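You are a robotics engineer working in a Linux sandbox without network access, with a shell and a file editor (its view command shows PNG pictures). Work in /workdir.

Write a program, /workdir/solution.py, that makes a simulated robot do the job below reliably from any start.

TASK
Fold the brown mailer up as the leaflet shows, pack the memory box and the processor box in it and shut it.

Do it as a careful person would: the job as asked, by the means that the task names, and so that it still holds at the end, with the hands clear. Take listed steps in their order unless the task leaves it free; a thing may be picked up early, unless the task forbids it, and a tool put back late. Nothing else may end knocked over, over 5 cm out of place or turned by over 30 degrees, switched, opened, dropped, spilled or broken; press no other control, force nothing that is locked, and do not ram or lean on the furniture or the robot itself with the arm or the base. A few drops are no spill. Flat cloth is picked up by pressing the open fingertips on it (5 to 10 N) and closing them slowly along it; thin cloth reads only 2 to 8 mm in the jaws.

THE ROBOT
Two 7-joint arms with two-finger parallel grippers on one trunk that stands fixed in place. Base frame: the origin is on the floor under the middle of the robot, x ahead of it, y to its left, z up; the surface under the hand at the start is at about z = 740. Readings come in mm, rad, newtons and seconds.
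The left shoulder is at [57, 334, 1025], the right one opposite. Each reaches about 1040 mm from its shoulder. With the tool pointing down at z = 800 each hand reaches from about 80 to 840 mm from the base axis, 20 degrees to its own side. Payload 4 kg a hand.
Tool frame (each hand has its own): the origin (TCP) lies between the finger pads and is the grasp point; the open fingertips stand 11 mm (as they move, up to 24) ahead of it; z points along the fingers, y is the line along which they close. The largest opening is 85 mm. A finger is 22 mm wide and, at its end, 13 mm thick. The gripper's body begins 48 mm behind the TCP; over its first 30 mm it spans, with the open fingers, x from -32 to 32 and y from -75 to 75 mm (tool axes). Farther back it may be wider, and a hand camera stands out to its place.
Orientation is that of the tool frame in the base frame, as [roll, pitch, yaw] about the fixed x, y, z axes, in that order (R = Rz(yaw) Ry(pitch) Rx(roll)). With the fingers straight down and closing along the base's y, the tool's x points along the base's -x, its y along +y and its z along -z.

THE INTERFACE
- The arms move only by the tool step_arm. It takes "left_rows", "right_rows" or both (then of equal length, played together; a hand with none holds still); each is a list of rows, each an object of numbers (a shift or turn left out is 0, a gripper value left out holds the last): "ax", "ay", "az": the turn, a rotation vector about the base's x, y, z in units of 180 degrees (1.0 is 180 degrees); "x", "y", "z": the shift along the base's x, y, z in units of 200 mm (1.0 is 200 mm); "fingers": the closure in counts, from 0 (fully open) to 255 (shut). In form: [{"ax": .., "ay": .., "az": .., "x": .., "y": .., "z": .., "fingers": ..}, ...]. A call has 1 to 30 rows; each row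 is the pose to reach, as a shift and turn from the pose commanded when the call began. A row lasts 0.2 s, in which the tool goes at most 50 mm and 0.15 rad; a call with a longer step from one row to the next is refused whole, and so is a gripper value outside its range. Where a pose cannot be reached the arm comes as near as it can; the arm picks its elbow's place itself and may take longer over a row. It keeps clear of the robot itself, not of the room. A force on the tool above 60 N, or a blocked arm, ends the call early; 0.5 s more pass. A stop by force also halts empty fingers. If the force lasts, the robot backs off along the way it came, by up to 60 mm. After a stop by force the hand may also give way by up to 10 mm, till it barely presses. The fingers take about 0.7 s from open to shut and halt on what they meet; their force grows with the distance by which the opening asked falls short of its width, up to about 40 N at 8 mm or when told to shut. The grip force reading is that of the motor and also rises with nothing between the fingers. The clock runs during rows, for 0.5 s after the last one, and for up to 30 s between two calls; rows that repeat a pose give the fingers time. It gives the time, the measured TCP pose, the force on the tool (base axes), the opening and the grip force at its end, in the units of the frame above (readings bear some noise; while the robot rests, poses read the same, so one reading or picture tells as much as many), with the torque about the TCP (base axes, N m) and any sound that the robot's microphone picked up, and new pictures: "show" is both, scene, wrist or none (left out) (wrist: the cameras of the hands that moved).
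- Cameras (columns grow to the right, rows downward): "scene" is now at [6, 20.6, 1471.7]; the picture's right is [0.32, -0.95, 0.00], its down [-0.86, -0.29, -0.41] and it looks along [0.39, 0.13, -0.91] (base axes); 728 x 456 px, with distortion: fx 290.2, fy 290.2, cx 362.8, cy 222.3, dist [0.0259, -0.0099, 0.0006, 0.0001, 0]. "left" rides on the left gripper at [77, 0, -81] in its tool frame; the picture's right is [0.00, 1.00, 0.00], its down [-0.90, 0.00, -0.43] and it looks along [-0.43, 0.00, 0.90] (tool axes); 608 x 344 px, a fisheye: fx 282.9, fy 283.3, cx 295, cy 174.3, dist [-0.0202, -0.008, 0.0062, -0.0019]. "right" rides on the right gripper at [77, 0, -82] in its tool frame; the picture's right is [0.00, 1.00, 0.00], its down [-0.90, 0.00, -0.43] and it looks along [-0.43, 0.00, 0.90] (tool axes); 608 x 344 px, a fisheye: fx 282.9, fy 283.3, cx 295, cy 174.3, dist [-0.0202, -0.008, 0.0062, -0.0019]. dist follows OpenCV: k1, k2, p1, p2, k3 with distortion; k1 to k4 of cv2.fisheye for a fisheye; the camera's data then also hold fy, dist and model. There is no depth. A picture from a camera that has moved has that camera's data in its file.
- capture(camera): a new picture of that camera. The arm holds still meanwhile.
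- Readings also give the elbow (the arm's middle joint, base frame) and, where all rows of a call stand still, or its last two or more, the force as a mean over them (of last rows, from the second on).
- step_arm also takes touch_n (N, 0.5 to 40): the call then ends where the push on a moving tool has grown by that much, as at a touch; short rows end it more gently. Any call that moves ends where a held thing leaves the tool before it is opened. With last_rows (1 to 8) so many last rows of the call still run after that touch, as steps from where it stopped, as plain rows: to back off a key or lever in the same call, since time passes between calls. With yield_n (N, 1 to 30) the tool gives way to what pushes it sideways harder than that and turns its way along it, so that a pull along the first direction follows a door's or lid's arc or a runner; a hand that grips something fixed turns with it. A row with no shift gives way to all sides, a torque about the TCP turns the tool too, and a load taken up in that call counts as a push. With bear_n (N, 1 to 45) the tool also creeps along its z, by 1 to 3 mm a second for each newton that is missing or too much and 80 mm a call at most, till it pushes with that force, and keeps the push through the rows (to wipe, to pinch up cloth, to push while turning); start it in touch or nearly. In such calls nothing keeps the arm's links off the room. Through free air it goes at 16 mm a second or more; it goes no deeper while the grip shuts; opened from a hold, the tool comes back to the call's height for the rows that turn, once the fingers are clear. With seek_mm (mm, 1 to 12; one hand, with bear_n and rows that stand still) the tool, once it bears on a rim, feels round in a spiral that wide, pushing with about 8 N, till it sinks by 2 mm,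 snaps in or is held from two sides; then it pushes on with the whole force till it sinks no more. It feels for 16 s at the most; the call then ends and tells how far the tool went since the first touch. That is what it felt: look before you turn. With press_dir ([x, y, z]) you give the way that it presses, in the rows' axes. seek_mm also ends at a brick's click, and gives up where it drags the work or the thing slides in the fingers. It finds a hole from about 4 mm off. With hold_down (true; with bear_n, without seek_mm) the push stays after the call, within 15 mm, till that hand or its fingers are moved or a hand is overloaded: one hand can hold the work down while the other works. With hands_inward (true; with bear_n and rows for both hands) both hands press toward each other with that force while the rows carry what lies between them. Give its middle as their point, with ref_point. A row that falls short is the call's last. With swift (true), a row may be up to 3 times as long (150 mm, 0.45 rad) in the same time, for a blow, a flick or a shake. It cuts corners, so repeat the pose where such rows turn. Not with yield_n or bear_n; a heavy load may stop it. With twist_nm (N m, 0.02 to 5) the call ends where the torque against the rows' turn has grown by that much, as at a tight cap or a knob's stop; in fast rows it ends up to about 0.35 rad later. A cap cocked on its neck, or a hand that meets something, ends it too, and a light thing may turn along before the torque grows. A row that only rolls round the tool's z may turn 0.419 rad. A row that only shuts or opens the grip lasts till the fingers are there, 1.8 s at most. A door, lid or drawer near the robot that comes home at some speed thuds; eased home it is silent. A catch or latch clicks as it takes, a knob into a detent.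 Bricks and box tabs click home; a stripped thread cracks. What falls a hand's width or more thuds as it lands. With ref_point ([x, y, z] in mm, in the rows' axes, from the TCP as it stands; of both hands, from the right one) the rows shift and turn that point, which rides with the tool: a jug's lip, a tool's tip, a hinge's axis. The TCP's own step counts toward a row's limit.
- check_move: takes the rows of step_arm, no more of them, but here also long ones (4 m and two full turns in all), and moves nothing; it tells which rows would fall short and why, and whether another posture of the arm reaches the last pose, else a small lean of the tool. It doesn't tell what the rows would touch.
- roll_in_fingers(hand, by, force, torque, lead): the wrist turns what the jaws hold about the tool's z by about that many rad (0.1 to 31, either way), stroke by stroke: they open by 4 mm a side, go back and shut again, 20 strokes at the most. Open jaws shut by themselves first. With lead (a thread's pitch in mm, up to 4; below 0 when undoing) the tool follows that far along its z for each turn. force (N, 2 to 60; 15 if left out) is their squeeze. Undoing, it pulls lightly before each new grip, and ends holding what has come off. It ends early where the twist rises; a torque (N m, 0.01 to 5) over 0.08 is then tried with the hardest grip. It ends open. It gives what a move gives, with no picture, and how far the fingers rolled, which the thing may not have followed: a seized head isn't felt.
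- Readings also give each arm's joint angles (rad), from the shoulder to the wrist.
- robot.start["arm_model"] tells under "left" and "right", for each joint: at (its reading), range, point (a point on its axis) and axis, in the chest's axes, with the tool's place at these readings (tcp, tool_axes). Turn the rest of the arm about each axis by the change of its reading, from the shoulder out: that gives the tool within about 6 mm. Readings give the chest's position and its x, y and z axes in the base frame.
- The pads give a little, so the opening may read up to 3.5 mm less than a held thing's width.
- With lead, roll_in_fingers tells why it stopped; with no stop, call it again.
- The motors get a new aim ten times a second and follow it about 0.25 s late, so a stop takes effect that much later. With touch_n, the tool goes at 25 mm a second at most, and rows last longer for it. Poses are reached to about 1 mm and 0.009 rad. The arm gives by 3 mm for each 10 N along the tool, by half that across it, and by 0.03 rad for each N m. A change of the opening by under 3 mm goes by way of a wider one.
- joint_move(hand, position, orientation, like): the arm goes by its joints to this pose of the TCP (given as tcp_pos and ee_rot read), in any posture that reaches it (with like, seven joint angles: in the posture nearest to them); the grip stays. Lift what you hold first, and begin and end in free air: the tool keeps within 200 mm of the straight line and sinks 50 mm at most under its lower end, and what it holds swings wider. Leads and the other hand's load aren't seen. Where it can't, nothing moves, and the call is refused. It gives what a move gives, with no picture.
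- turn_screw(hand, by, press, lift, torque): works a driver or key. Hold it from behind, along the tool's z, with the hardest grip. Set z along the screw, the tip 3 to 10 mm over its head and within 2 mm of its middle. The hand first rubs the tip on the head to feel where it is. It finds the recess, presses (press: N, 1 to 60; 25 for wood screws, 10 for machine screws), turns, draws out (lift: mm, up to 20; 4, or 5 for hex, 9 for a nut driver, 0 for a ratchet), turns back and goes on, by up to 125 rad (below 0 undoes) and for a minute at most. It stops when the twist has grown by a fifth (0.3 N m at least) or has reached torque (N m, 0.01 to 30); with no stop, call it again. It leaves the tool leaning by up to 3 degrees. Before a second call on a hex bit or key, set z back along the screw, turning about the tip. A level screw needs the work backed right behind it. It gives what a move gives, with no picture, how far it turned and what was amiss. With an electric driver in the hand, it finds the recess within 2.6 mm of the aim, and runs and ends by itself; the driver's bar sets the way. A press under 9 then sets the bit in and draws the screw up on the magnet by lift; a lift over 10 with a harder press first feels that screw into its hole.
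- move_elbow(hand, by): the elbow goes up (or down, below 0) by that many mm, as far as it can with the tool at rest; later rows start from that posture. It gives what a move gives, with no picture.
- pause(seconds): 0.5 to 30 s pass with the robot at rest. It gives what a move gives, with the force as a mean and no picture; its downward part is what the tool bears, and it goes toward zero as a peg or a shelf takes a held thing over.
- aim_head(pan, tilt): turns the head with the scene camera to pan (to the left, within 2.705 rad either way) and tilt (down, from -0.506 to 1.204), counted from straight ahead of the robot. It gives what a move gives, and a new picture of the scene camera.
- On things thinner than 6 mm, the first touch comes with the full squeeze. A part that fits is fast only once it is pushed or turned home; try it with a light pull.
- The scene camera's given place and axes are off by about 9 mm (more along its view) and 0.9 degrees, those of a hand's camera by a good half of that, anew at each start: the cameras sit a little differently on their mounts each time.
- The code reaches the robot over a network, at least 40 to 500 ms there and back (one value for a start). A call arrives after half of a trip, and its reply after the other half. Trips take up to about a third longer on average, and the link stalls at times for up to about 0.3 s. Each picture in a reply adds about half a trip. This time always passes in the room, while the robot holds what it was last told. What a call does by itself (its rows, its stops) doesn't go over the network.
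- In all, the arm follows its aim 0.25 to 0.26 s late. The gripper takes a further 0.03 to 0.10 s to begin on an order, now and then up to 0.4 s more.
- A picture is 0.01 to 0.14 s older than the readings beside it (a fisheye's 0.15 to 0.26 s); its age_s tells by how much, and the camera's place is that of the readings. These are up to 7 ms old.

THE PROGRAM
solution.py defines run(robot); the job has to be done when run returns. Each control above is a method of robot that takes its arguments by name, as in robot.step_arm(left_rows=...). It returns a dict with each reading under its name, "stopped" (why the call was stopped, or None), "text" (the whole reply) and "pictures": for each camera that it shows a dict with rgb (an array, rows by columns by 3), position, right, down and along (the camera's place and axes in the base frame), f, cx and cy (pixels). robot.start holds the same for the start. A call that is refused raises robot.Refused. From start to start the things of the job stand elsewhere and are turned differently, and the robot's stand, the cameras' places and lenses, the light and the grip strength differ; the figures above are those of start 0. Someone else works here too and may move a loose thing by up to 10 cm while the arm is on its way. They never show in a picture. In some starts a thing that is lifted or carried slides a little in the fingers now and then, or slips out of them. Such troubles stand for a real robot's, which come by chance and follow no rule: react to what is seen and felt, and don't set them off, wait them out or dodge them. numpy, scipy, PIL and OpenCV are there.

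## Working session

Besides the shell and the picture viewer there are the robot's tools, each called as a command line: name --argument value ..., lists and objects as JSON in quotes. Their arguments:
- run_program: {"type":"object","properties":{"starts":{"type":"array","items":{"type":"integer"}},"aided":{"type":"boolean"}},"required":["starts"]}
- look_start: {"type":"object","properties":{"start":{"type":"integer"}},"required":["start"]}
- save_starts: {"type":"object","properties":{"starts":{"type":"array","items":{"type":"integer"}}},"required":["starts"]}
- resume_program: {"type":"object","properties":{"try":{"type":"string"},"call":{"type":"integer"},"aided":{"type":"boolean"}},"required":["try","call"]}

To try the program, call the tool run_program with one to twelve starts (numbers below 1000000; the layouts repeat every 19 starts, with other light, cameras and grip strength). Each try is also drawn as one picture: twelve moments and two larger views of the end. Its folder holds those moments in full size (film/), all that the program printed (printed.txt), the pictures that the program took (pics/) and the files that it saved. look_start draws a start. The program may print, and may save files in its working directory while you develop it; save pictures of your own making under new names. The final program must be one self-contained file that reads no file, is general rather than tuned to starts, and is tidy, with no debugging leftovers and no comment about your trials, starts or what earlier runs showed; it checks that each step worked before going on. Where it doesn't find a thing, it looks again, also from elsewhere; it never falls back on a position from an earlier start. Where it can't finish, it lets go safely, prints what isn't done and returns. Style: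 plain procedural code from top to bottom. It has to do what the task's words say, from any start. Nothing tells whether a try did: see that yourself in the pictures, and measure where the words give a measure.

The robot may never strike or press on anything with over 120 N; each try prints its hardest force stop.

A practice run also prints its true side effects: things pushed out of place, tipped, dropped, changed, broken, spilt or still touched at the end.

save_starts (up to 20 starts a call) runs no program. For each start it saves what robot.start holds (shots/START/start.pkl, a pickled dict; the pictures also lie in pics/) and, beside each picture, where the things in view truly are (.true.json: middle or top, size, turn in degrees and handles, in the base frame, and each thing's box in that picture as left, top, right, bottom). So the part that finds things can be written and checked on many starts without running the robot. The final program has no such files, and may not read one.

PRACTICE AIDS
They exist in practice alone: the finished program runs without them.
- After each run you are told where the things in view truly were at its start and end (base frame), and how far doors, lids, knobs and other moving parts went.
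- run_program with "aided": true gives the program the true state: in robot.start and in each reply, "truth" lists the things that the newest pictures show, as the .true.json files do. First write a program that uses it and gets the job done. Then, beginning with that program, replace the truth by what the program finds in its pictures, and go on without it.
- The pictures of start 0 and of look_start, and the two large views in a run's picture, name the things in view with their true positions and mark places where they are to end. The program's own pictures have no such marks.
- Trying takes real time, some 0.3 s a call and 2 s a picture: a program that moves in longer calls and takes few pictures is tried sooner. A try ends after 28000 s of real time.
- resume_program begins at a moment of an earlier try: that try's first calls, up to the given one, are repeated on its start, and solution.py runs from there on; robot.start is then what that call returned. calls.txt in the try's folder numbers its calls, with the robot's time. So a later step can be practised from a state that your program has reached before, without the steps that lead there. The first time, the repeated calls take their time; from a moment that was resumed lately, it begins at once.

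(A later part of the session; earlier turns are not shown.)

```bash
cd /workdir; python3 -c "
import json,pickle,numpy as np
from collections import defaultdict
acc=defaultdict(list)
for s in range(19):
    T={}
    for c in ['scene','right','left']:
        for t in json.load(open(f'shots/{s}/pics/000_{c}.true.json'))['things']:
            T[t['name']]=t
    m=T['brown mailer']; a=np.radians(m['yaw']); R=np.array([[np.cos(a),-np.sin(a),0],[np.sin(a),np.cos(a),0],[0,0,1]]); c=np.array(m['centre'])
    for n,t in T.items():
        if n.startswith('brown mailer ') and 'pivot' in t:
            acc[n].append(np.r_[R.T@(np.array(t['centre'])-c),R.T@(np.array(t['pivot'])-c),R.T@np.array(t['axis']),R.T@(np.array(t.get('handles',[c])[0])-c)])
    for n in ['leaflet','stapler','brown mailer inside']:
        if n in T: print(s,T[n])
np.set_printoptions(precision=1,suppress=True,linewidth=200)
for n in sorted(acc): print(n.ljust(32),len(acc[n]),np.mean(acc[n],0))
"
```

```text
0 {'name': 'brown mailer inside', 'top': [386.0, -84.0, 742.0], 'size': [132.0, 76.0], 'yaw': -55.0}
1 {'name': 'brown mailer inside', 'top': [363.0, -203.0, 742.0], 'size': [132.0, 76.0], 'yaw': -64.0}
2 {'name': 'brown mailer inside', 'top': [538.0, -243.0, 742.0], 'size': [132.0, 76.0], 'yaw': -107.0}
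3 {'name': 'brown mailer inside', 'top': [447.0, -149.0, 742.0], 'size': [132.0, 76.0], 'yaw': 166.0}
4 {'name': 'brown mailer inside', 'top': [389.0, -75.0, 742.0], 'size': [132.0, 76.0], 'yaw': -95.0}
5 {'name': 'brown mailer inside', 'top': [525.0, -90.0, 742.0], 'size': [132.0, 76.0], 'yaw': 83.0}
6 {'name': 'stapler', 'centre': [760.0, -445.0, 756.0], 'size': [150.0, 38.0, 32.0], 'yaw': 175.0, 'tilt': 0, 'foot_top_z': [740.0, 772.0], 'box': [87, 263, 97, 276]}
6 {'name': 'brown mailer inside', 'top': [387.0, -252.0, 742.0], 'size': [132.0, 76.0], 'yaw': -125.0}
7 {'name': 'brown mailer inside', 'top': [441.0, -116.0, 742.0], 'size': [132.0, 76.0], 'yaw': 139.0}
8 {'name': 'brown mailer inside', 'top': [450.0, -121.0, 742.0], 'size': [132.0, 76.0], 'yaw': -99.0}
9 {'name': 'leaflet', 'centre': [737.0, 410.0, 873.0], 'size': [420.0, 193.0, 265.0], 'yaw': -90.0, 'tilt': 0, 'foot_top_z': [740.0, 1005.0], 'box': [78, 199, 412, 418]}
9 {'name': 'stapler', 'centre': [760.0, -495.0, 756.0], 'size': [150.0, 38.0, 32.0], 'yaw': 175.0, 'tilt': 0, 'foot_top_z': [740.0, 772.0]}
9 {'name': 'brown mailer inside', 'top': [341.0, -269.0, 742.0], 'size': [132.0, 76.0], 'yaw': -103.0}
10 {'name': 'leaflet', 'centre': [737.0, 460.0, 873.0], 'size': [420.0, 193.0, 265.0], 'yaw': -90.0, 'tilt': 0, 'foot_top_z': [740.0, 1005.0], 'box': [248, 177, 603, 437]}
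10 {'name': 'brown mailer inside', 'top': [454.0, -93.0, 742.0], 'size': [132.0, 76.0], 'yaw': 176.0}
11 {'name': 'brown mailer inside', 'top': [289.0, -116.0, 742.0], 'size': [132.0, 76.0], 'yaw': -95.0}
12 {'name': 'brown mailer inside', 'top': [554.0, 39.0, 742.0], 'size': [132.0, 76.0], 'yaw': 146.0}
13 {'name': 'brown mailer inside', 'top': [410.0, -87.0, 742.0], 'size': [132.0, 76.0], 'yaw': -58.0}
14 {'name': 'leaflet', 'centre': [737.0, 410.0, 873.0], 'size': [420.0, 193.0, 265.0], 'yaw': -90.0, 'tilt': 0, 'foot_top_z': [740.0, 1005.0], 'box': [50, 197, 397, 423]}
14 {'name': 'brown mailer inside', 'top': [418.0, -230.0, 742.0], 'size': [132.0, 76.0], 'yaw': 167.0}
15 {'name': 'brown mailer inside', 'top': [461.0, -3.0, 742.0], 'size': [132.0, 76.0], 'yaw': -124.0}
16 {'name': 'brown mailer inside', 'top': [391.0, -259.0, 742.0], 'size': [132.0, 76.0], 'yaw': -54.0}
17 {'name': 'brown mailer inside', 'top': [463.0, -246.0, 742.0], 'size': [132.0, 76.0], 'yaw': -20.0}
18 {'name': 'brown mailer inside', 'top': [569.0, -48.0, 742.0], 'size': [132.0, 76.0], 'yaw': -25.0}
brown mailer back wall           10 [-0.3 79.2  0.  -0.5 51.1  0.   1.   0.   0.   0.   0.   0. ]
brown mailer front wall          7 [  0.3 -78.7   0.    0.1 -51.2   0.   -1.   -0.    0.    0.    0.    0. ]
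brown mailer left back ear       6 [-105.7   77.3    0.   -83.5   79.7    0.    -0.     1.     0.  -122.8   73.6    0. ]
brown mailer left front ear      5 [-105.   -77.6    0.   -82.9  -79.8    0.    -0.     1.     0.  -122.1  -73.9    0. ]
brown mailer left inner wall     4 [-174.    -0.2    0.  -146.5   -0.2    0.     0.     1.     0.  -193.9    0.     0. ]
brown mailer left lid wing       7 [ -98.6  158.     0.   -77.7  155.9    0.    -0.     1.     0.  -117.5  168.1    0. ]
brown mailer left outer wall     8 [-114.1    0.     0.   -85.8   -0.1    0.    -0.     1.     0.     0.     0.     0. ]
brown mailer left wall top       7 [-144.2   -0.1    0.  -141.5   -0.1    0.    -0.     1.     0.     0.     0.     0. ]
brown mailer lid                 10 [ -0.3 156.8   0.   -0.3 107.1   0.    1.    0.    0.    0.    0.    0. ]
brown mailer right back ear      11 [105.5  77.1   0.   83.3  79.4   0.   -0.   -1.    0.  122.4  73.3   0. ]
brown mailer right front ear     7 [105.6 -77.2   0.   83.5 -79.4   0.    0.   -1.    0.  122.7 -73.3   0. ]
brown mailer right inner wall    7 [173.9  -0.2   0.  146.7  -0.3   0.   -0.   -1.    0.  193.9  -0.5   0. ]
brown mailer right lid wing      7 [ 98.1 158.2   0.   77.4 156.1   0.   -0.   -1.    0.  117.3 168.5   0. ]
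brown mailer right outer wall    8 [113.9   0.    0.   85.7  -0.1   0.    0.   -1.    0.    0.    0.    0. ]
brown mailer right wall top      7 [144.4   0.    0.  141.9  -0.1   0.   -0.   -1.    0.    0.    0.    0. ]
brown mailer tuck flap           5 [ -0.2 231.6   0.   -0.3 206.7   0.    1.    0.    0.   -0.3 248.7   0. ]
```

```bash
cd /workdir; cat > solution.py <<'EOF'
import numpy as np, os, sys, pickle
from scipy.spatial.transform import Rotation as Rot

def pose(r,h):
    return np.array(r[h+'_tcp_pos'],float), Rot.from_euler('xyz',r[h+'_ee_rot']).as_matrix()
def frame(z,x):
    z=np.array(z,float); z/=np.linalg.norm(z); x=np.array(x,float); x-=z*(x@z); x/=np.linalg.norm(x)
    return np.c_[x,np.cross(z,x),z]
def run(robot):
    print(os.getcwd(), os.listdir('.'), os.path.exists('/workdir/tmp'), dir(robot))
    r=robot.start
    print(r.keys())
    def go(h,p,R,show=None,f=None):
        nonlocal r
        p0,R0=pose(r,h)
        d=np.array(p)-p0; w=Rot.from_matrix(R@R0.T).as_rotvec()
        n=int(max(np.linalg.norm(d)/45,np.linalg.norm(w)/0.14))+1
        rows=[dict(x=d[0]*k/n/200,y=d[1]*k/n/200,z=d[2]*k/n/200,ax=w[0]*k/n/np.pi,ay=w[1]*k/n/np.pi,az=w[2]*k/n/np.pi) for k in list(range(1,n+1))+[n]]
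        if f is not None:
            for q in rows: q['fingers']=f
        r=robot.step_arm(**{h+'_rows':rows})
        print(r['text'])
    def camera_at(h,c,look,up):
        a=np.array(look,float); a/=np.linalg.norm(a)
        d=-np.array(up,float); d-=a*(d@a); d/=np.linalg.norm(d)
        C=np.c_[np.cross(d,a),d,a]
        Ct=np.c_[[0,1,0],[-0.9025,0,-0.4307],[-0.4307,0,0.9025]]
        R=C@Ct.T
        go(h,np.array(c)-R@np.array([77,0,-82]),R)
        return robot.capture(camera=h)
    # leaflet
    for y in (-30,-130):
        for z,x in ((1000,560),(900,530)):
            camera_at('right',[x,y,z],[1,0,-0.55],[0,0,-1])
    camera_at('right',[400,-87,1100],[0,0,-1],[-1,0,0])
    camera_at('right',[383,-87,960],[0,0,-1],[-1,0,0])
    go('right',[383,-87,900],frame([0,0,-1],[-1,0,0]),f=255)
    x=robot.capture(camera='right'); print(x.keys(), x['text'])
    x=robot.aim_head(pan=-0.1,tilt=0.9); print(x['text'])
EOF
```

```text
(no output)
```

run_program --starts '[0]' --aided true

```text
start 0: the program ran to its end; ended at 14 s after 15 calls; force stops 0; side effects: none; picture: runs/002_start0/film.png
truly, at the start (base frame, mm): brown mailer middle [383.0, -87.0, 741.0], turned -55.0 degrees; memory box middle [308.0, 270.0, 748.0], turned -96.0 degrees; brown mailer inside top [386.0, -84.0, 742.0], turned -55.0 degrees; processor box middle [418.0, 173.0, 748.0], turned 90.0 degrees; brown mailer right back ear middle [507.0, -128.0, 741.0], turned to 0.0 degrees (shut 90.0, open 0.0); brown mailer right wall top middle [466.0, -204.0, 741.0], turned to -0.0 degrees (shut 90.0, open 0.0); brown mailer right inner wall middle [483.0, -228.0, 741.0], turned to -0.0 degrees (shut 90.0, open 0.0); brown mailer right outer wall middle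 [448.0, -180.0, 741.0], turned to -0.0 degrees (shut 90.0, open 0.0); brown mailer right lid wing middle [568.0, -75.0, 741.0], turned to 0.0 degrees (shut 90.0, open 0.0); brown mailer right front ear middle [380.0, -217.0, 741.0], turned to -0.0 degrees (shut 90.0, open 0.0); brown mailer back wall middle [447.0, -41.0, 741.0], turned to -0.0 degrees (shut 90.0, open 0.0); brown mailer lid middle [511.0, 4.0, 741.0], turned to -0.0 degrees (shut 90.0, open 0.0); brown mailer front wall middle [318.0, -132.0, 741.0], turned to 0.0 degrees (shut 90.0, open 0.0); key switch middle [439.0, 424.0, 756.0], turned -90.0 degrees; rubber stamp middle [635.0, 265.0, 779.0], turned -100.0 degrees; key switch middle [395.0, 424.0, 756.0], turned -90.0 degrees
truly, at the end (base frame, mm): brown mailer middle [383.0, -87.0, 741.0], turned -55.0 degrees; memory box middle [308.0, 270.0, 748.0], turned -96.0 degrees; brown mailer inside top [386.0, -84.0, 742.0], turned -55.0 degrees; processor box middle [418.0, 173.0, 748.0], turned 90.0 degrees; brown mailer back wall middle [447.0, -41.0, 741.0], turned to -0.0 degrees (shut 90.0, open 0.0); brown mailer front wall middle [318.0, -132.0, 741.0], turned to 0.0 degrees (shut 90.0, open 0.0); brown mailer right outer wall middle [448.0, -180.0, 741.0], turned to -0.0 degrees (shut 90.0, open 0.0); brown mailer left outer wall middle [317.0, 6.0, 741.0], turned to -0.0 degrees (shut 90.0, open 0.0); brown mailer right back ear middle [507.0, -128.0, 741.0], turned to 0.0 degrees (shut 90.0, open 0.0); brown mailer left back ear middle [385.0, 44.0, 741.0], turned to 0.0 degrees (shut 90.0, open 0.0); brown mailer right front ear middle [380.0, -217.0, 741.0], turned to -0.0 degrees (shut 90.0, open 0.0); brown mailer left front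 ear middle [258.0, -45.0, 741.0], turned to -0.0 degrees (shut 90.0, open 0.0); brown mailer right wall top middle [466.0, -204.0, 741.0], turned to -0.0 degrees (shut 90.0, open 0.0); brown mailer left wall top middle [299.0, 31.0, 741.0], turned to -0.0 degrees (shut 90.0, open 0.0); brown mailer lid middle [511.0, 4.0, 741.0], turned to -0.0 degrees (shut 90.0, open 0.0); brown mailer right inner wall middle [483.0, -228.0, 741.0], turned to -0.0 degrees (shut 90.0, open 0.0)
truly, parts that move: brown mailer right back ear turns from 90 (shut) to 0 (open) degrees: 0 at the start, 0 to 0 on the way, 0 at the end; brown mailer right wall top turns from 90 (shut) to 0 (open) degrees: -0 at the start, -0 to -0 on the way, -0 at the end; brown mailer right inner wall turns from 90 (shut) to 0 (open) degrees: -0 at the start, -0 to -0 on the way, -0 at the end; brown mailer right outer wall turns from 90 (shut) to 0 (open) degrees: -0 at the start, -0 to -0 on the way, -0 at the end; brown mailer right lid wing turns from 90 (shut) to 0 (open) degrees: 0 at the start, 0 to 0 on the way, 0 at the end; brown mailer right front ear turns from 90 (shut) to 0 (open) degrees: -0 at the start, -0 to -0 on the way, -0 at the end; brown mailer back wall turns from 90 (shut) to 0 (open) degrees: -0 at the start, -0 to -0 on the way, -0 at the end; brown mailer lid turns from 90 (shut) to 0 (open) degrees: -0 at the start, -0 to -0 on the way, -0 at the end
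0.0, -0.0, 1025.0]
chest axes: [[1.0, 0.0, 0.0], [0.0, 1.0, 0.0], [0.0, 0.0, 1.0]]
head pan, tilt: [0.321, 1.143]
time: 10.8
left_tcp_pos: [466.4, 279.0, 1038.5]
left_ee_rot: [-3.141, 0.002, -3.139]
left_contact_force: [0.1, 0.5, -0.7]
left_torque: [0.04, 0.03, 0.0]
left_finger_gap: 85.3
left_grip_force: 0.1
left_joint angles: [-0.621, 0.466, -1.126, 1.56, 0.424, 1.384, 2.597]
left_elbow: [205.3, 445.1, 1404.3]
right_tcp_pos: [416.6, -89.4, 849.6]
right_ee_rot: [-3.136, -0.442, -3.141]
right_contact_force: [-0.5, 0.1, 0.5]
right_torque: [-0.01, -0.02, -0.01]
right_finger_gap: 85.1
right_grip_force: 0.1
right_joint angles: [0.061, 0.93, -0.757, 1.428, 0.319, 1.342, 2.32]
right_elbow: [392.9, -319.6, 1279.9]
right joints allow a turn about the tool's z of: [6.283, -1.396]
chest position: [0.0, -0.0, 1025.0]
chest axes: [[1.0, 0.0, 0.0], [0.0, 1.0, 0.0], [0.0, 0.0, 1.0]]
head pan, tilt: [0.321, 1.143]
time: 12.4
left_tcp_pos: [466.3, 279.0, 1038.4]
left_ee_rot: [-3.141, 0.002, -3.139]
left_contact_force: [-0.2, 0.1, 0.9]
left_torque: [-0.02, 0.0, 0.01]
left_finger_gap: 85.3
left_grip_force: 0.2
left_joint angles: [-0.621, 0.466, -1.126, 1.56, 0.424, 1.384, 2.597]
left_elbow: [205.3, 445.1, 1404.3]
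right_tcp_pos: [382.6, -86.5, 902.6]
right_ee_rot: [3.138, 0.002, -3.14]
right_contact_force: [0.3, -0.2, 0.2]
right_torque: [-0.02, -0.01, 0.0]
right_finger_gap: 0.0
right_grip_force: 23.2
right_joint angles: [0.099, 0.52, -0.777, 1.85, 0.442, 0.949, 2.07]
right_elbow: [264.0, -317.6, 1390.6]
right joints allow a turn about the tool's z of: [6.283, -1.745]
chest position: [0.0, -0.0, 1025.0]
chest axes: [[1.0, 0.0, 0.0], [0.0, 1.0, 0.0], [0.0, 0.0, 1.0]]
head pan, tilt: [0.321, 1.143]
dict_keys(['stopped', 'text', 'taken', 'truth', 'pictures']) taken
time: 13.8
left_tcp_pos: [466.4, 279.0, 1038.5]
left_ee_rot: [-3.141, 0.002, -3.139]
left_contact_force: [0.3, 0.0, 0.8]
left_torque: [-0.02, -0.03, 0.02]
left_finger_gap: 85.3
left_grip_force: 0.0
left_joint angles: [-0.621, 0.464, -1.126, 1.56, 0.424, 1.384, 2.597]
left_elbow: [205.3, 445.1, 1404.3]
right_tcp_pos: [382.8, -86.5, 902.2]
right_ee_rot: [3.138, 0.0, -3.14]
right_contact_force: [0.7, 0.2, -1.1]
right_torque: [0.03, 0.03, 0.02]
right_finger_gap: 0.0
right_grip_force: 23.2
right_joint angles: [0.099, 0.522, -0.777, 1.85, 0.442, 0.949, 2.07]
right_elbow: [264.6, -316.1, 1389.7]
chest position: [0.0, -0.0, 1025.0]
chest axes: [[1.0, 0.0, 0.0], [0.0, 1.0, 0.0], [0.0, 0.0, 1.0]]
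head pan, tilt: [-0.098, 0.902]
```

```bash
cd /workdir; ls -R runs/002_start0 | head -70; head -c 900 runs/002_start0/printed.txt; cat runs/002_start0/calls.txt; python3 -c "
from PIL import Image
import glob
fs=sorted(glob.glob('runs/002_start0/pics/*right.png'))
print(fs)
W=Image.new('RGB',(608*2,344*4))
for i,f in enumerate(fs[:8]): W.paste(Image.open(f),((i%2)*608,(i//2)*344))
W.save('tmp/a.png')"
```

```text
runs/002_start0:
calls.txt
film
film.png
pics
printed.txt
solution.py

runs/002_start0/film:
00_0s.png
01_0s.png
02_5s.png
03_5s.png
04_5s.png
05_11s.png
06_11s.png
07_14s.png
08_14s.png
09_14s.png
10_14s.png
11_14s.png

runs/002_start0/pics:
000_left.json
000_left.png
000_right.json
000_right.png
000_scene.json
000_scene.png
002_right.json
002_right.png
004_right.json
004_right.png
007_right.json
007_right.png
009_right.json
009_right.png
011_right.json
011_right.png
014_right.json
014_right.png
016_right.json
016_right.png
017_scene.json
017_scene.png
/workdir/runs/002_start0 ['.link', 'solution.py', 'printed.txt', 'pics'] True ['Refused', '__class__', '__delattr__', '__dict__', '__dir__', '__doc__', '__eq__', '__firstlineno__', '__format__', '__ge__', '__getattr__', '__getattribute__', '__getstate__', '__gt__', '__hash__', '__init__', '__init_subclass__', '__le__', '__lt__', '__module__', '__ne__', '__new__', '__reduce__', '__reduce_ex__', '__repr__', '__setattr__', '__sizeof__', '__static_attributes__', '__str__', '__subclasshook__', '__weakref__', '_answer', '_n', 'start']
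dict_keys(['stopped', 'text', 'time', 'left_tcp_pos', 'left_ee_rot', 'left_contact_force', 'left_torque', 'left_finger_gap', 'left_grip_force', 'left_joint angles', 'left_elbow', 'right_tcp_pos', 'right_ee_rot', 'right_contact_force', 'right_torque', 'right_finger_gap', 'right_grip_force', 'right_joint angles', 'right_elbow', 'chest position', 'chest axes', 'head1 1.9 s step_arm
2 2.0 s capture
3 3.4 s step_arm
4 3.4 s capture
5 5.0 s step_arm
6 5.1 s capture
7 6.5 s step_arm
8 6.5 s capture
9 9.2 s step_arm
10 9.2 s capture
11 10.8 s step_arm
12 10.8 s capture
13 12.4 s step_arm
14 12.5 s capture
15 13.8 s aim_head
['runs/002_start0/pics/000_right.png', 'runs/002_start0/pics/002_right.png', 'runs/002_start0/pics/004_right.png', 'runs/002_start0/pics/007_right.png', 'runs/002_start0/pics/009_right.png', 'runs/002_start0/pics/011_right.png', 'runs/002_start0/pics/014_right.png', 'runs/002_start0/pics/016_right.png']
```

View /workdir/tmp/a.png

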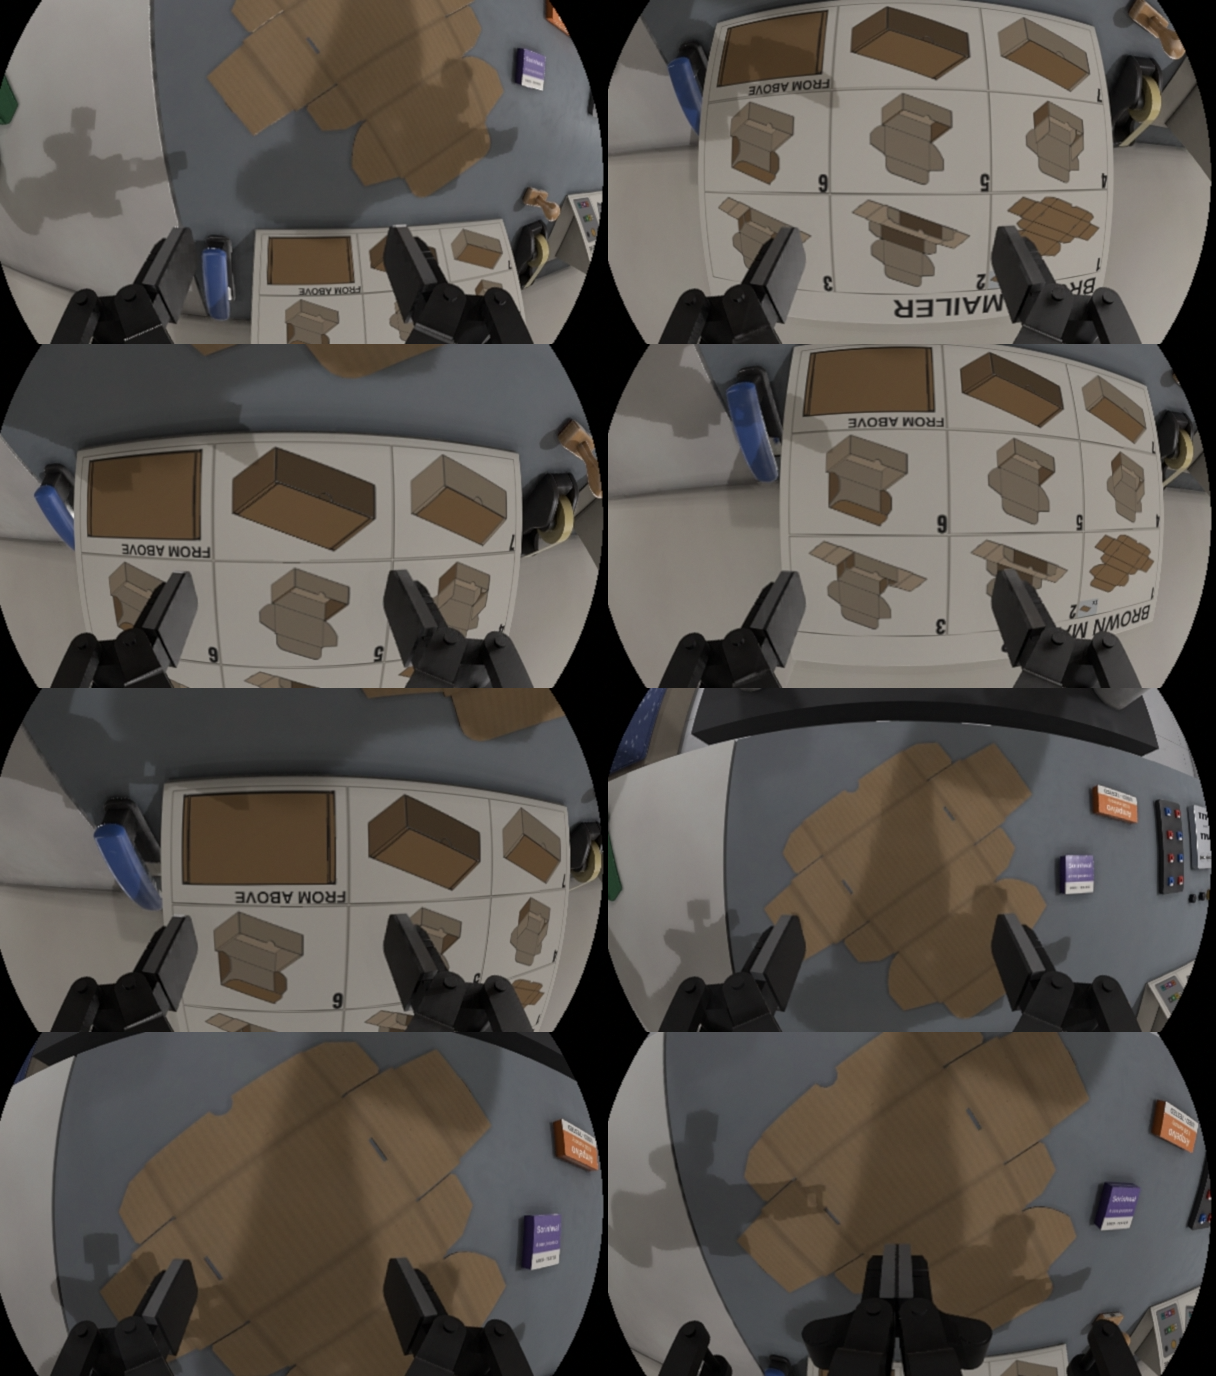

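View /workdir/runs/002_start0/film.png

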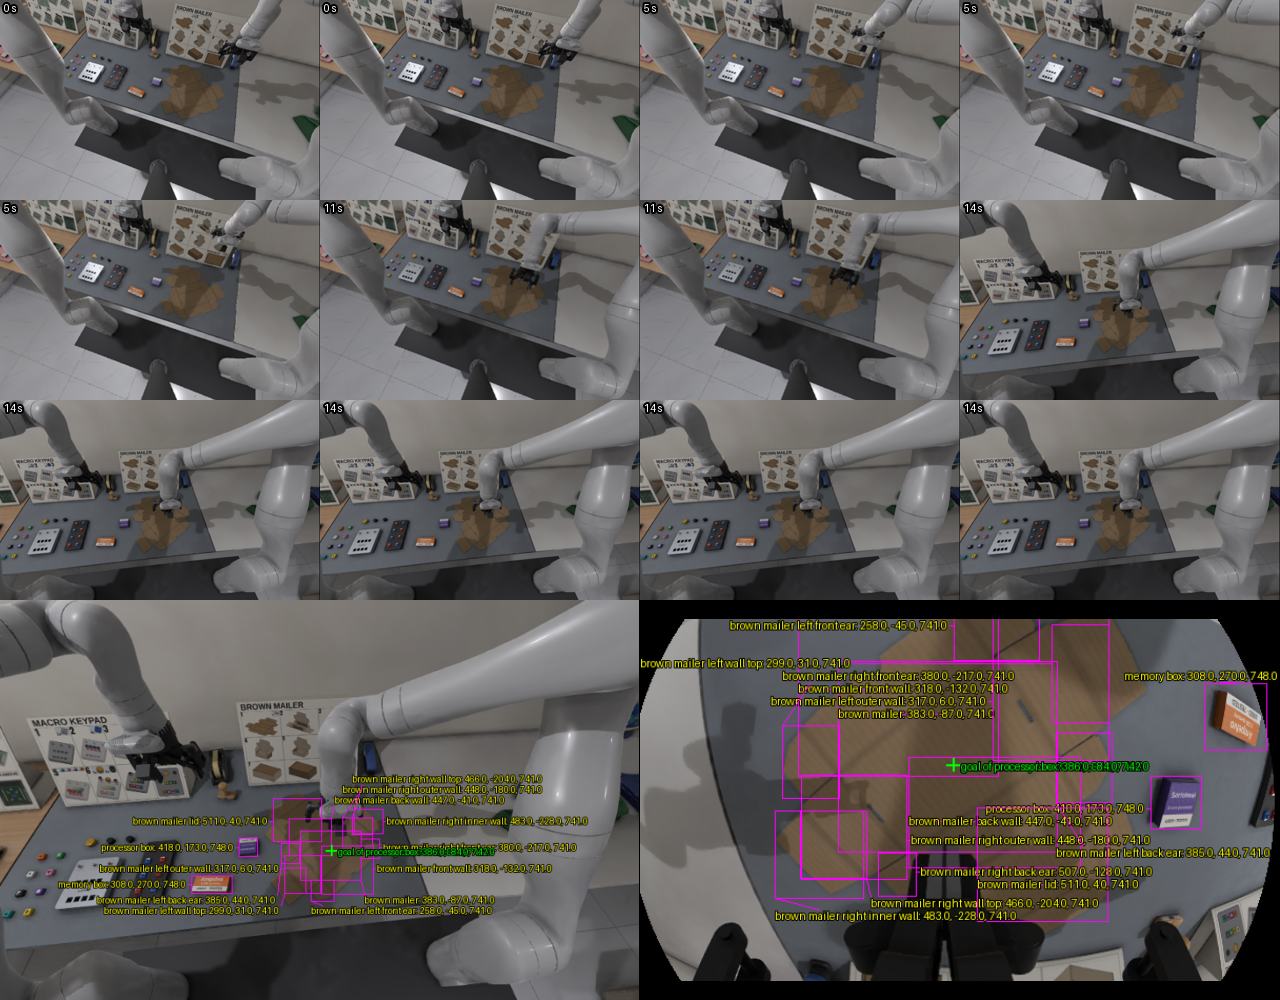

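```bash
cd /workdir; python3 -c "
from PIL import Image
a=Image.open('runs/002_start0/pics/002_right.png').crop((80,0,520,320)).rotate(180).resize((1320,960),Image.LANCZOS)
a.save('tmp/a.png')
b=Image.open('runs/002_start0/pics/007_right.png').crop((160,70,560,310)).rotate(180).resize((1400,840),Image.LANCZOS)
b.save('tmp/b.png')"
```

```text
(no output)
```

View /workdir/tmp/a.png

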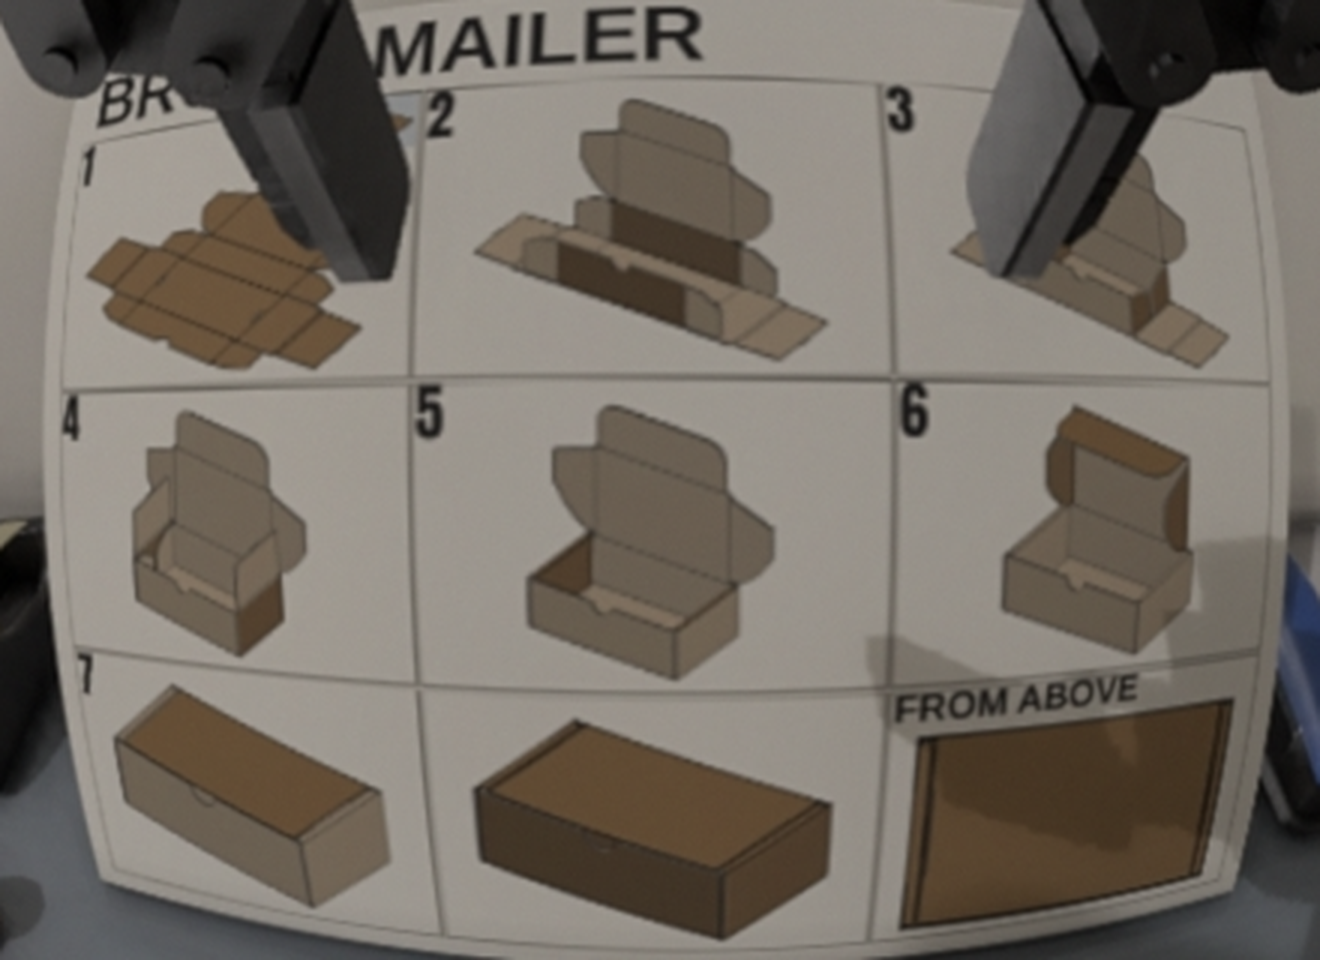

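View /workdir/tmp/b.png

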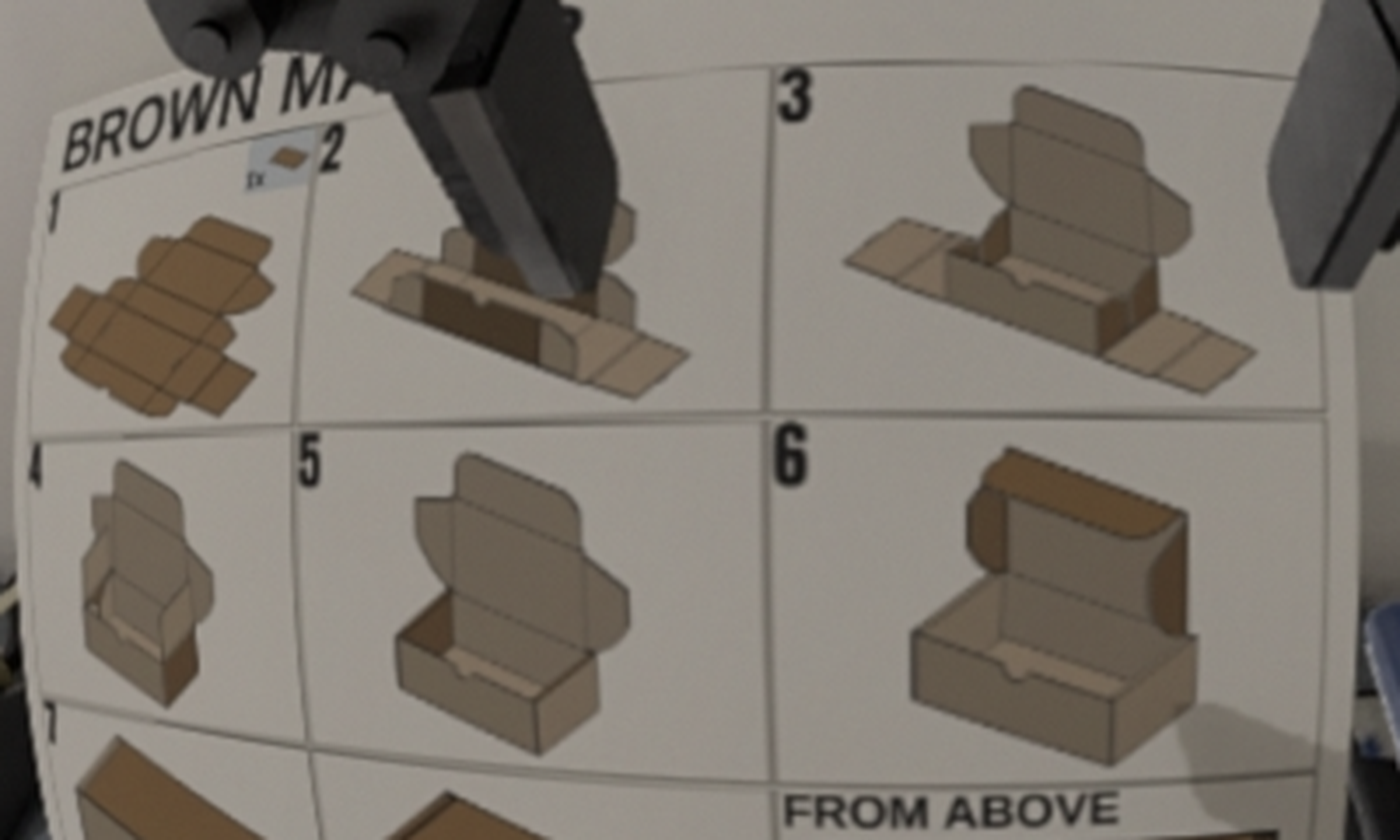

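```bash
mkdir -p /workdir/dev; cd /workdir; cat > dev/lib.py <<'EOF'
import numpy as np, pickle, time
from scipy.spatial.transform import Rotation as Rot
np.set_printoptions(precision=1,suppress=True,linewidth=200)
G={}
HANDS=('left','right')
LOG=None
def log(*a):
    print(*a,file=G['log'],flush=True)
def A(*a): return np.array(a,float)
def unit(v): v=np.array(v,float); return v/np.linalg.norm(v)
def rv(v): return Rot.from_rotvec(v).as_matrix()
def rot(axis,deg): return rv(unit(axis)*np.radians(deg))
def Rx(d): return rot([1,0,0],d)
def Ry(d): return rot([0,1,0],d)
def Rz(d): return rot([0,0,1],d)
def frame(z,x):
    z=unit(z); x=np.array(x,float); x=unit(x-z*(x@z))
    return np.c_[x,np.cross(z,x),z]
DOWN=frame([0,0,-1],[-1,0,0])
def pose(h,r=None):
    r=r or G['r']
    return np.array(r[h+'_tcp_pos'],float), Rot.from_euler('xyz',r[h+'_ee_rot']).as_matrix()
def force(h): return np.array(G['r'][h+'_contact_force'],float)
def init(robot):
    G['robot']=robot; G['r']=robot.start; G['log']=open('log.txt','w'); G['n']=0
    if 'left_tcp_pos' not in G['r']: G['r']=robot.pause(seconds=0.5); G['n']+=1
    G['cmd']={h:pose(h) for h in HANDS}
    G['T']={}
    note(robot.start)
def note(r):
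    for t in r.get('truth') or []: G['T'][t['name']]=t
def extra(r):
    keep=[l for l in r['text'].split('\n') if not l.startswith(('time:','left_','right_','chest','head pan','left joints','right joints'))]
    return ' | '.join(keep)
def report(tag,hands):
    r=G['r']; s=f"[{G['n']}] {r['time']:.1f} {tag}"
    for h in hands:
        p,R=pose(h); pc,Rc=G['cmd'][h]
        s+=f" {h[0].upper()} p{p} e{p-pc} a{np.degrees(Rot.from_matrix(R@Rc.T).as_rotvec())} F{force(h)} g{r[h+'_finger_gap']}"
    log(s,extra(r))
def interp(a,b,mm=45,rad=0.14,n=None):
    d=b[0]-a[0]; w=Rot.from_matrix(b[1]@a[1].T).as_rotvec()
    n=n or int(max(np.linalg.norm(d)/mm,np.linalg.norm(w)/rad))+1
    return [(a[0]+d*k/n,rv(w*k/n)@a[1]) for k in range(1,n+1)]
def play(paths,fingers=None,tag='',**opt):
    """paths: hand -> list of (p,R[,fingers])"""
    n=max(len(v) for v in paths.values())
    paths={h:list(v)+[v[-1]]*(n-len(v)) for h,v in paths.items()}
    for i in range(0,n,30):
        kw={}
        for h,v in paths.items():
            p0,R0=G['cmd'][h]; rows=[]
            for q in v[i:i+30]:
                d=(q[0]-p0)/200; w=Rot.from_matrix(q[1]@R0.T).as_rotvec()/np.pi
                row=dict(x=d[0],y=d[1],z=d[2],ax=w[0],ay=w[1],az=w[2])
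                if len(q)>2 and q[2] is not None: row['fingers']=q[2]
                elif fingers is not None: row['fingers']=fingers
                rows.append({k:float(x) for k,x in row.items()})
            kw[h+'_rows']=rows
        r=G['robot'].step_arm(**kw,**opt); G['r']=r; G['n']+=1; note(r)
        for h,v in paths.items(): G['cmd'][h]=v[i:i+30][-1][:2]
        report(tag,paths)
        if r['stopped'] or 'bear_n' in opt:
            for h in paths: G['cmd'][h]=pose(h)
        if r['stopped']: break
    return r
def go(h,p,R=None,mm=45,rad=0.14,hold=0,**kw):
    a=G['cmd'][h]; b=(np.array(p,float),a[1] if R is None else R)
    return play({h:interp(a,b,mm,rad)+[b]*hold},**kw)
def via(h,pts,mm=45,rad=0.14,hold=0,**kw):
    a=G['cmd'][h]; path=[]
    for q in pts:
        b=(np.array(q[0],float),a[1] if q[1] is None else q[1]); f=q[2] if len(q)>2 else None
        path+=[x+(f,) for x in interp(a,b,mm,rad)]; a=b
    return play({h:path+[path[-1]]*hold},**kw)
def rel(h,d,**kw): return go(h,G['cmd'][h][0]+np.array(d,float),**kw)
def grip(h,f,n=1): return play({h:[G['cmd'][h]]*n},fingers=f,tag='grip')
def pause(s=0.5,hands=HANDS):
    G['r']=G['robot'].pause(seconds=s); G['n']+=1; report('pause',hands)
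SHORT={'front wall':'F','back wall':'B','lid':'Lid','tuck flap':'Tk'}
for s in ('left','right'):
    for k,v in {'front ear':'fe','back ear':'be','outer wall':'ow','wall top':'wt','inner wall':'iw','lid wing':'wg'}.items(): SHORT[s+' '+k]=s[0].upper()+v
def snap(cam='scene',tag=''):
    r=G['robot'].capture(camera=cam); G['n']+=1; note(r); state(r,tag+' '+cam)
    return r['pictures'][cam]
def state(r,tag):
    T={t['name']:t for t in r.get('truth') or []}
    m=T.get('brown mailer')
    log(f"[{G['n']}] SEEN {tag}:",(m['centre'],m['yaw'],m['tilt']) if m else '',' '.join(f"{v}={T['brown mailer '+k]['now']:.0f}" for k,v in SHORT.items() if 'brown mailer '+k in T))
def mailer():
    m=G['T']['brown mailer']; return A(m['centre'][0],m['centre'][1],740),Rz(m['yaw'])
EOF
cat > solution.py <<'EOF'
import sys; sys.path.insert(0,'/workdir/dev')
from lib import *
def run(robot):
    init(robot)
    h='left'
    P=A(530,230,0)
    for f in (255,0):
        for ax,ang in [('x',0),('x',10),('x',25),('x',45),('x',-25),('y',-20),('y',-45)]:
            if f==0 and ang not in (0,25,45): continue
            R=DOWN@(Rx(ang) if ax=='x' else Ry(ang))
            if ax=='x' and ang==45: R=Rz(0)@R
            z0=785 if f==255 else 765+abs(ang)*0.9
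            go(h,P+A(0,0,830),R,fingers=f)
            go(h,P+A(0,0,z0),R,fingers=f)
            log('---',f,ax,ang)
            go(h,P+A(0,0,z0-40),R,mm=2,touch_n=3,tag='touch')
            pause(hands=[h])
            rel(h,[0,0,20],hold=2,tag='up')
    go(h,P+A(0,0,1000),DOWN)
EOF
```

```text
(no output)
```

run_program --starts '[0]' --aided true

```text
start 0: the program ran to its end; ended at 79 s after 51 calls; force stops 0; side effects: none; picture: runs/003_start0/film.png
truly, at the start (base frame, mm): brown mailer middle [383.0, -87.0, 741.0], turned -55.0 degrees; memory box middle [308.0, 270.0, 748.0], turned -96.0 degrees; brown mailer inside top [386.0, -84.0, 742.0], turned -55.0 degrees; processor box middle [418.0, 173.0, 748.0], turned 90.0 degrees; brown mailer right back ear middle [507.0, -128.0, 741.0], turned to 0.0 degrees (shut 90.0, open 0.0); brown mailer right wall top middle [466.0, -204.0, 741.0], turned to -0.0 degrees (shut 90.0, open 0.0); brown mailer right inner wall middle [483.0, -228.0, 741.0], turned to -0.0 degrees (shut 90.0, open 0.0); brown mailer right outer wall middle [448.0, -180.0, 741.0], turned to -0.0 degrees (shut 90.0, open 0.0); brown mailer right lid wing middle [568.0, -75.0, 741.0], turned to 0.0 degrees (shut 90.0, open 0.0); brown mailer right front ear middle [380.0, -217.0, 741.0], turned to -0.0 degrees (shut 90.0, open 0.0); brown mailer back wall middle [447.0, -41.0, 741.0], turned to -0.0 degrees (shut 90.0, open 0.0); brown mailer lid middle [511.0, 4.0, 741.0], turned to -0.0 degrees (shut 90.0, open 0.0); brown mailer front wall middle [318.0, -132.0, 741.0], turned to 0.0 degrees (shut 90.0, open 0.0); key switch middle [439.0, 424.0, 756.0], turned -90.0 degrees; rubber stamp middle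 [635.0, 265.0, 779.0], turned -100.0 degrees; key switch middle [395.0, 424.0, 756.0], turned -90.0 degrees
truly, at the end (base frame, mm): brown mailer middle [383.0, -87.0, 741.0], turned -55.0 degrees; memory box middle [308.0, 270.0, 748.0], turned -96.0 degrees; brown mailer inside top [386.0, -84.0, 742.0], turned -55.0 degrees; processor box middle [418.0, 173.0, 748.0], turned 90.0 degrees; brown mailer right back ear middle [507.0, -128.0, 741.0], turned to 0.0 degrees (shut 90.0, open 0.0); brown mailer right wall top middle [466.0, -204.0, 741.0], turned to -0.0 degrees (shut 90.0, open 0.0); brown mailer right inner wall middle [483.0, -228.0, 741.0], turned to -0.0 degrees (shut 90.0, open 0.0); brown mailer right outer wall middle [448.0, -180.0, 741.0], turned to -0.0 degrees (shut 90.0, open 0.0); rubber stamp middle [635.0, 265.0, 779.0], turned -100.0 degrees; brown mailer right lid wing middle [568.0, -75.0, 741.0], turned to 0.0 degrees (shut 90.0, open 0.0); brown mailer right front ear middle [380.0, -217.0, 741.0], turned to -0.0 degrees (shut 90.0, open 0.0); brown mailer back wall middle [447.0, -41.0, 741.0], turned to -0.0 degrees (shut 90.0, open 0.0); brown mailer lid middle [511.0, 4.0, 741.0], turned to -0.0 degrees (shut 90.0, open 0.0); brown mailer left lid wing middle [455.0, 85.0, 741.0], turned to 0.0 degrees (shut 90.0, open 0.0); brown mailer front wall middle [318.0, -132.0, 741.0], turned to 0.0 degrees (shut 90.0, open 0.0); brown mailer tuck flap middle [571.0, 47.0, 741.0], turned to -0.0 degrees (shut 90.0, open 0.0)
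truly, parts that move: brown mailer right back ear turns from 90 (shut) to 0 (open) degrees: 0 at the start, 0 to 0 on the way, 0 at the end; brown mailer right wall top turns from 90 (shut) to 0 (open) degrees: -0 at the start, -0 to -0 on the way, -0 at the end; brown mailer right inner wall turns from 90 (shut) to 0 (open) degrees: -0 at the start, -0 to -0 on the way, -0 at the end; brown mailer right outer wall turns from 90 (shut) to 0 (open) degrees: -0 at the start, -0 to -0 on the way, -0 at the end; brown mailer right lid wing turns from 90 (shut) to 0 (open) degrees: 0 at the start, 0 to 0 on the way, 0 at the end; brown mailer right front ear turns from 90 (shut) to 0 (open) degrees: -0 at the start, -0 to -0 on the way, -0 at the end; brown mailer back wall turns from 90 (shut) to 0 (open) degrees: -0 at the start, -0 to -0 on the way, -0 at the end; brown mailer lid turns from 90 (shut) to 0 (open) degrees: -0 at the start, -0 to -0 on the way, -0 at the end
```

```bash
cd /workdir; grep -A3 -- '---' $(ls -d runs/*/ | tail -1)log.txt | grep -v '^--$'
```

```text
--- 255 x 0
[3] 5.8 touch L p[530.2 230.2 763.9] e[ 0.2  0.2 18.9] a[-0.   0.2  0.1] F[-0.5  0.3 -0.5] g0.1 stopped in row 13 (left hand): the force on the tool changed by as much as was asked; the commanded pose now lies on the row's line, as far along as the tool got
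[4] 6.8 pause L p[530.3 230.2 763.9] e[0.1 0.  0. ] a[0. 0. 0.] F[ 0.8 -0.4  0.2] g0.1 
[5] 8.0 up L p[528.3 230.2 783.4] e[-1.9  0.  -0.5] a[0. 0. 0.] F[-0.3  0.3  0.8] g0.1 
--- 255 x 10
[8] 12.9 touch L p[529.2 229.2 764.9] e[-0.8 -0.8 19.9] a[-0.  -0.3  0. ] F[-0.4 -0.9  0.6] g0.1 stopped in row 13 (left hand): the force on the tool changed by as much as was asked; the commanded pose now lies on the row's line, as far along as the tool got
[9] 14.0 pause L p[530.2 229.5 764.6] e[ 1.   0.3 -0.3] a[0. 0. 0.] F[-0.4  0.2  0.4] g0.1 
[10] 15.2 up L p[529.5 229.2 785.1] e[0.3 0.  0.2] a[0. 0. 0.] F[ 0.7  0.2 -1.1] g0.1 
--- 255 x 25
[13] 20.2 touch L p[530.8 230.4 764.8] e[ 0.8  0.4 19.8] a[-0.  -0.1 -0.3] F[ 0.  -0.4  1. ] g0.1 stopped in row 13 (left hand): the force on the tool changed by as much as was asked; the commanded pose now lies on the row's line, as far along as the tool got
[14] 21.2 pause L p[530.9 230.3 764.8] e[ 0.1 -0.1  0. ] a[-0.  -0.1 -0. ] F[-0.9  0.4  0.1] g0.1 
[15] 22.4 up L p[531.2 230.4 784.8] e[0.4 0.  0. ] a[-0.  -0.1 -0. ] F[-0.5 -0.2  0.4] g0.1 
--- 255 x 45
[18] 27.8 touch L p[530.  230.  763.2] e[ 0.   0.  18.2] a[ 0.2  0.3 -0. ] F[-0.3 -0.5  1.1] g0.1 stopped in row 14 (left hand): the force on the tool changed by as much as was asked; the commanded pose now lies on the row's line, as far along as the tool got
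[19] 28.9 pause L p[530.  230.  763.2] e[0. 0. 0.] a[ 0.  -0.  -0.1] F[ 0.6 -0.3  0.4] g0.1 
[20] 30.0 up L p[529.4 230.2 782.4] e[-0.6  0.2 -0.8] a[0. 0. 0.] F[ 0.1 -0.5  0.1] g0.1 
--- 255 x -25
[23] 36.3 touch L p[529.7 230.4 764.8] e[-0.3  0.4 19.8] a[-0.1  0.  -0.2] F[-0.5  0.   0.7] g0.1 stopped in row 12 (left hand): the force on the tool changed by as much as was asked; the commanded pose now lies on the row's line, as far along as the tool got
[24] 37.4 pause L p[529.9 230.5 764.8] e[0.2 0.1 0. ] a[-0.  -0.1  0. ] F[-0.7 -0.2  0.7] g0.1 
[25] 38.5 up L p[529.8 230.3 785. ] e[ 0.1 -0.1  0.2] a[-0.1 -0.1 -0. ] F[1.3 0.8 0.8] g0.1 
--- 255 y -20
[28] 44.0 touch L p[530.  229.6 766.1] e[ 0.  -0.4 21.1] a[0.  0.1 0.1] F[-0.6 -0.3  1.5] g0.1 stopped in row 12 (left hand): the force on the tool changed by as much as was asked; the commanded pose now lies on the row's line, as far along as the tool got
[29] 45.1 pause L p[530.1 229.8 766.1] e[0.1 0.2 0. ] a[ 0.  -0.1  0. ] F[-0.5  0.  -0.3] g0.1 
[30] 46.2 up L p[529.9 230.2 785.4] e[-0.1  0.6 -0.7] a[ 0.  -0.1  0. ] F[-0.5 -0.7 -0.1] g0.1 
--- 255 y -45
[33] 52.0 touch L p[529.8 229.8 764.6] e[-0.2 -0.2 19.6] a[-0.1 -0.  -0.2] F[0.1 0.  0.3] g0.1 stopped in row 13 (left hand): the force on the tool changed by as much as was asked; the commanded pose now lies on the row's line, as far along as the tool got
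[34] 53.0 pause L p[530.  229.9 764.6] e[0.2 0.1 0. ] a[0.  0.  0.1] F[ 0.7 -0.1  0.7] g0.1 
[35] 54.2 up L p[529.9 230.  784.3] e[ 0.1  0.2 -0.3] a[-0.1  0.   0. ] F[-0.2 -0.2  0. ] g0.1 
--- 0 x 0
[38] 60.3 touch L p[529.9 230.  750.8] e[-0.1  0.  25.8] a[-0.  -0.2  0. ] F[0.5 0.1 0.4] g85.2 stopped in row 10 (left hand): the force on the tool changed by as much as was asked; the commanded pose now lies on the row's line, as far along as the tool got
[39] 61.4 pause L p[530.  229.8 750.8] e[ 0.1 -0.2  0. ] a[0. 0. 0.] F[-0.1  0.   0.2] g85.2 
[40] 62.5 up L p[530.8 229.5 770.4] e[ 0.9 -0.5 -0.4] a[0. 0. 0.] F[0.8 0.3 0.4] g85.2 
--- 0 x 25
[43] 67.5 touch L p[530.  230.1 771.3] e[ 0.   0.1 23.8] a[0.2 0.1 0.1] F[-0.4 -1.2  0.5] g85.2 stopped in row 11 (left hand): the force on the tool changed by as much as was asked; the commanded pose now lies on the row's line, as far along as the tool got
[44] 68.5 pause L p[530.1 230.1 771.3] e[0.1 0.  0. ] a[0. 0. 0.] F[-0.5 -0.9  0.7] g85.2 
[45] 69.7 up L p[530.5 230.5 791.3] e[0.5 0.4 0. ] a[-0.1 -0.   0. ] F[-1.  -0.5  0.2] g85.2 
--- 0 x 45
[48] 75.1 touch L p[529.9 230.1 784.7] e[-0.1  0.1 19.2] a[-0.2 -0.1 -0. ] F[ 0.5 -0.4  1. ] g85.2 stopped in row 14 (left hand): the force on the tool changed by as much as was asked; the commanded pose now lies on the row's line, as far along as the tool got
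[49] 76.1 pause L p[529.9 230.1 784.7] e[0. 0. 0.] a[-0.1 -0.   0.1] F[-0.1  0.   1.3] g85.2 
[50] 77.3 up L p[529.8 230.1 803.8] e[-0.1  0.  -0.9] a[-0.1 -0.1 -0. ] F[ 0.9 -0.2 -0.7] g85.2 
```

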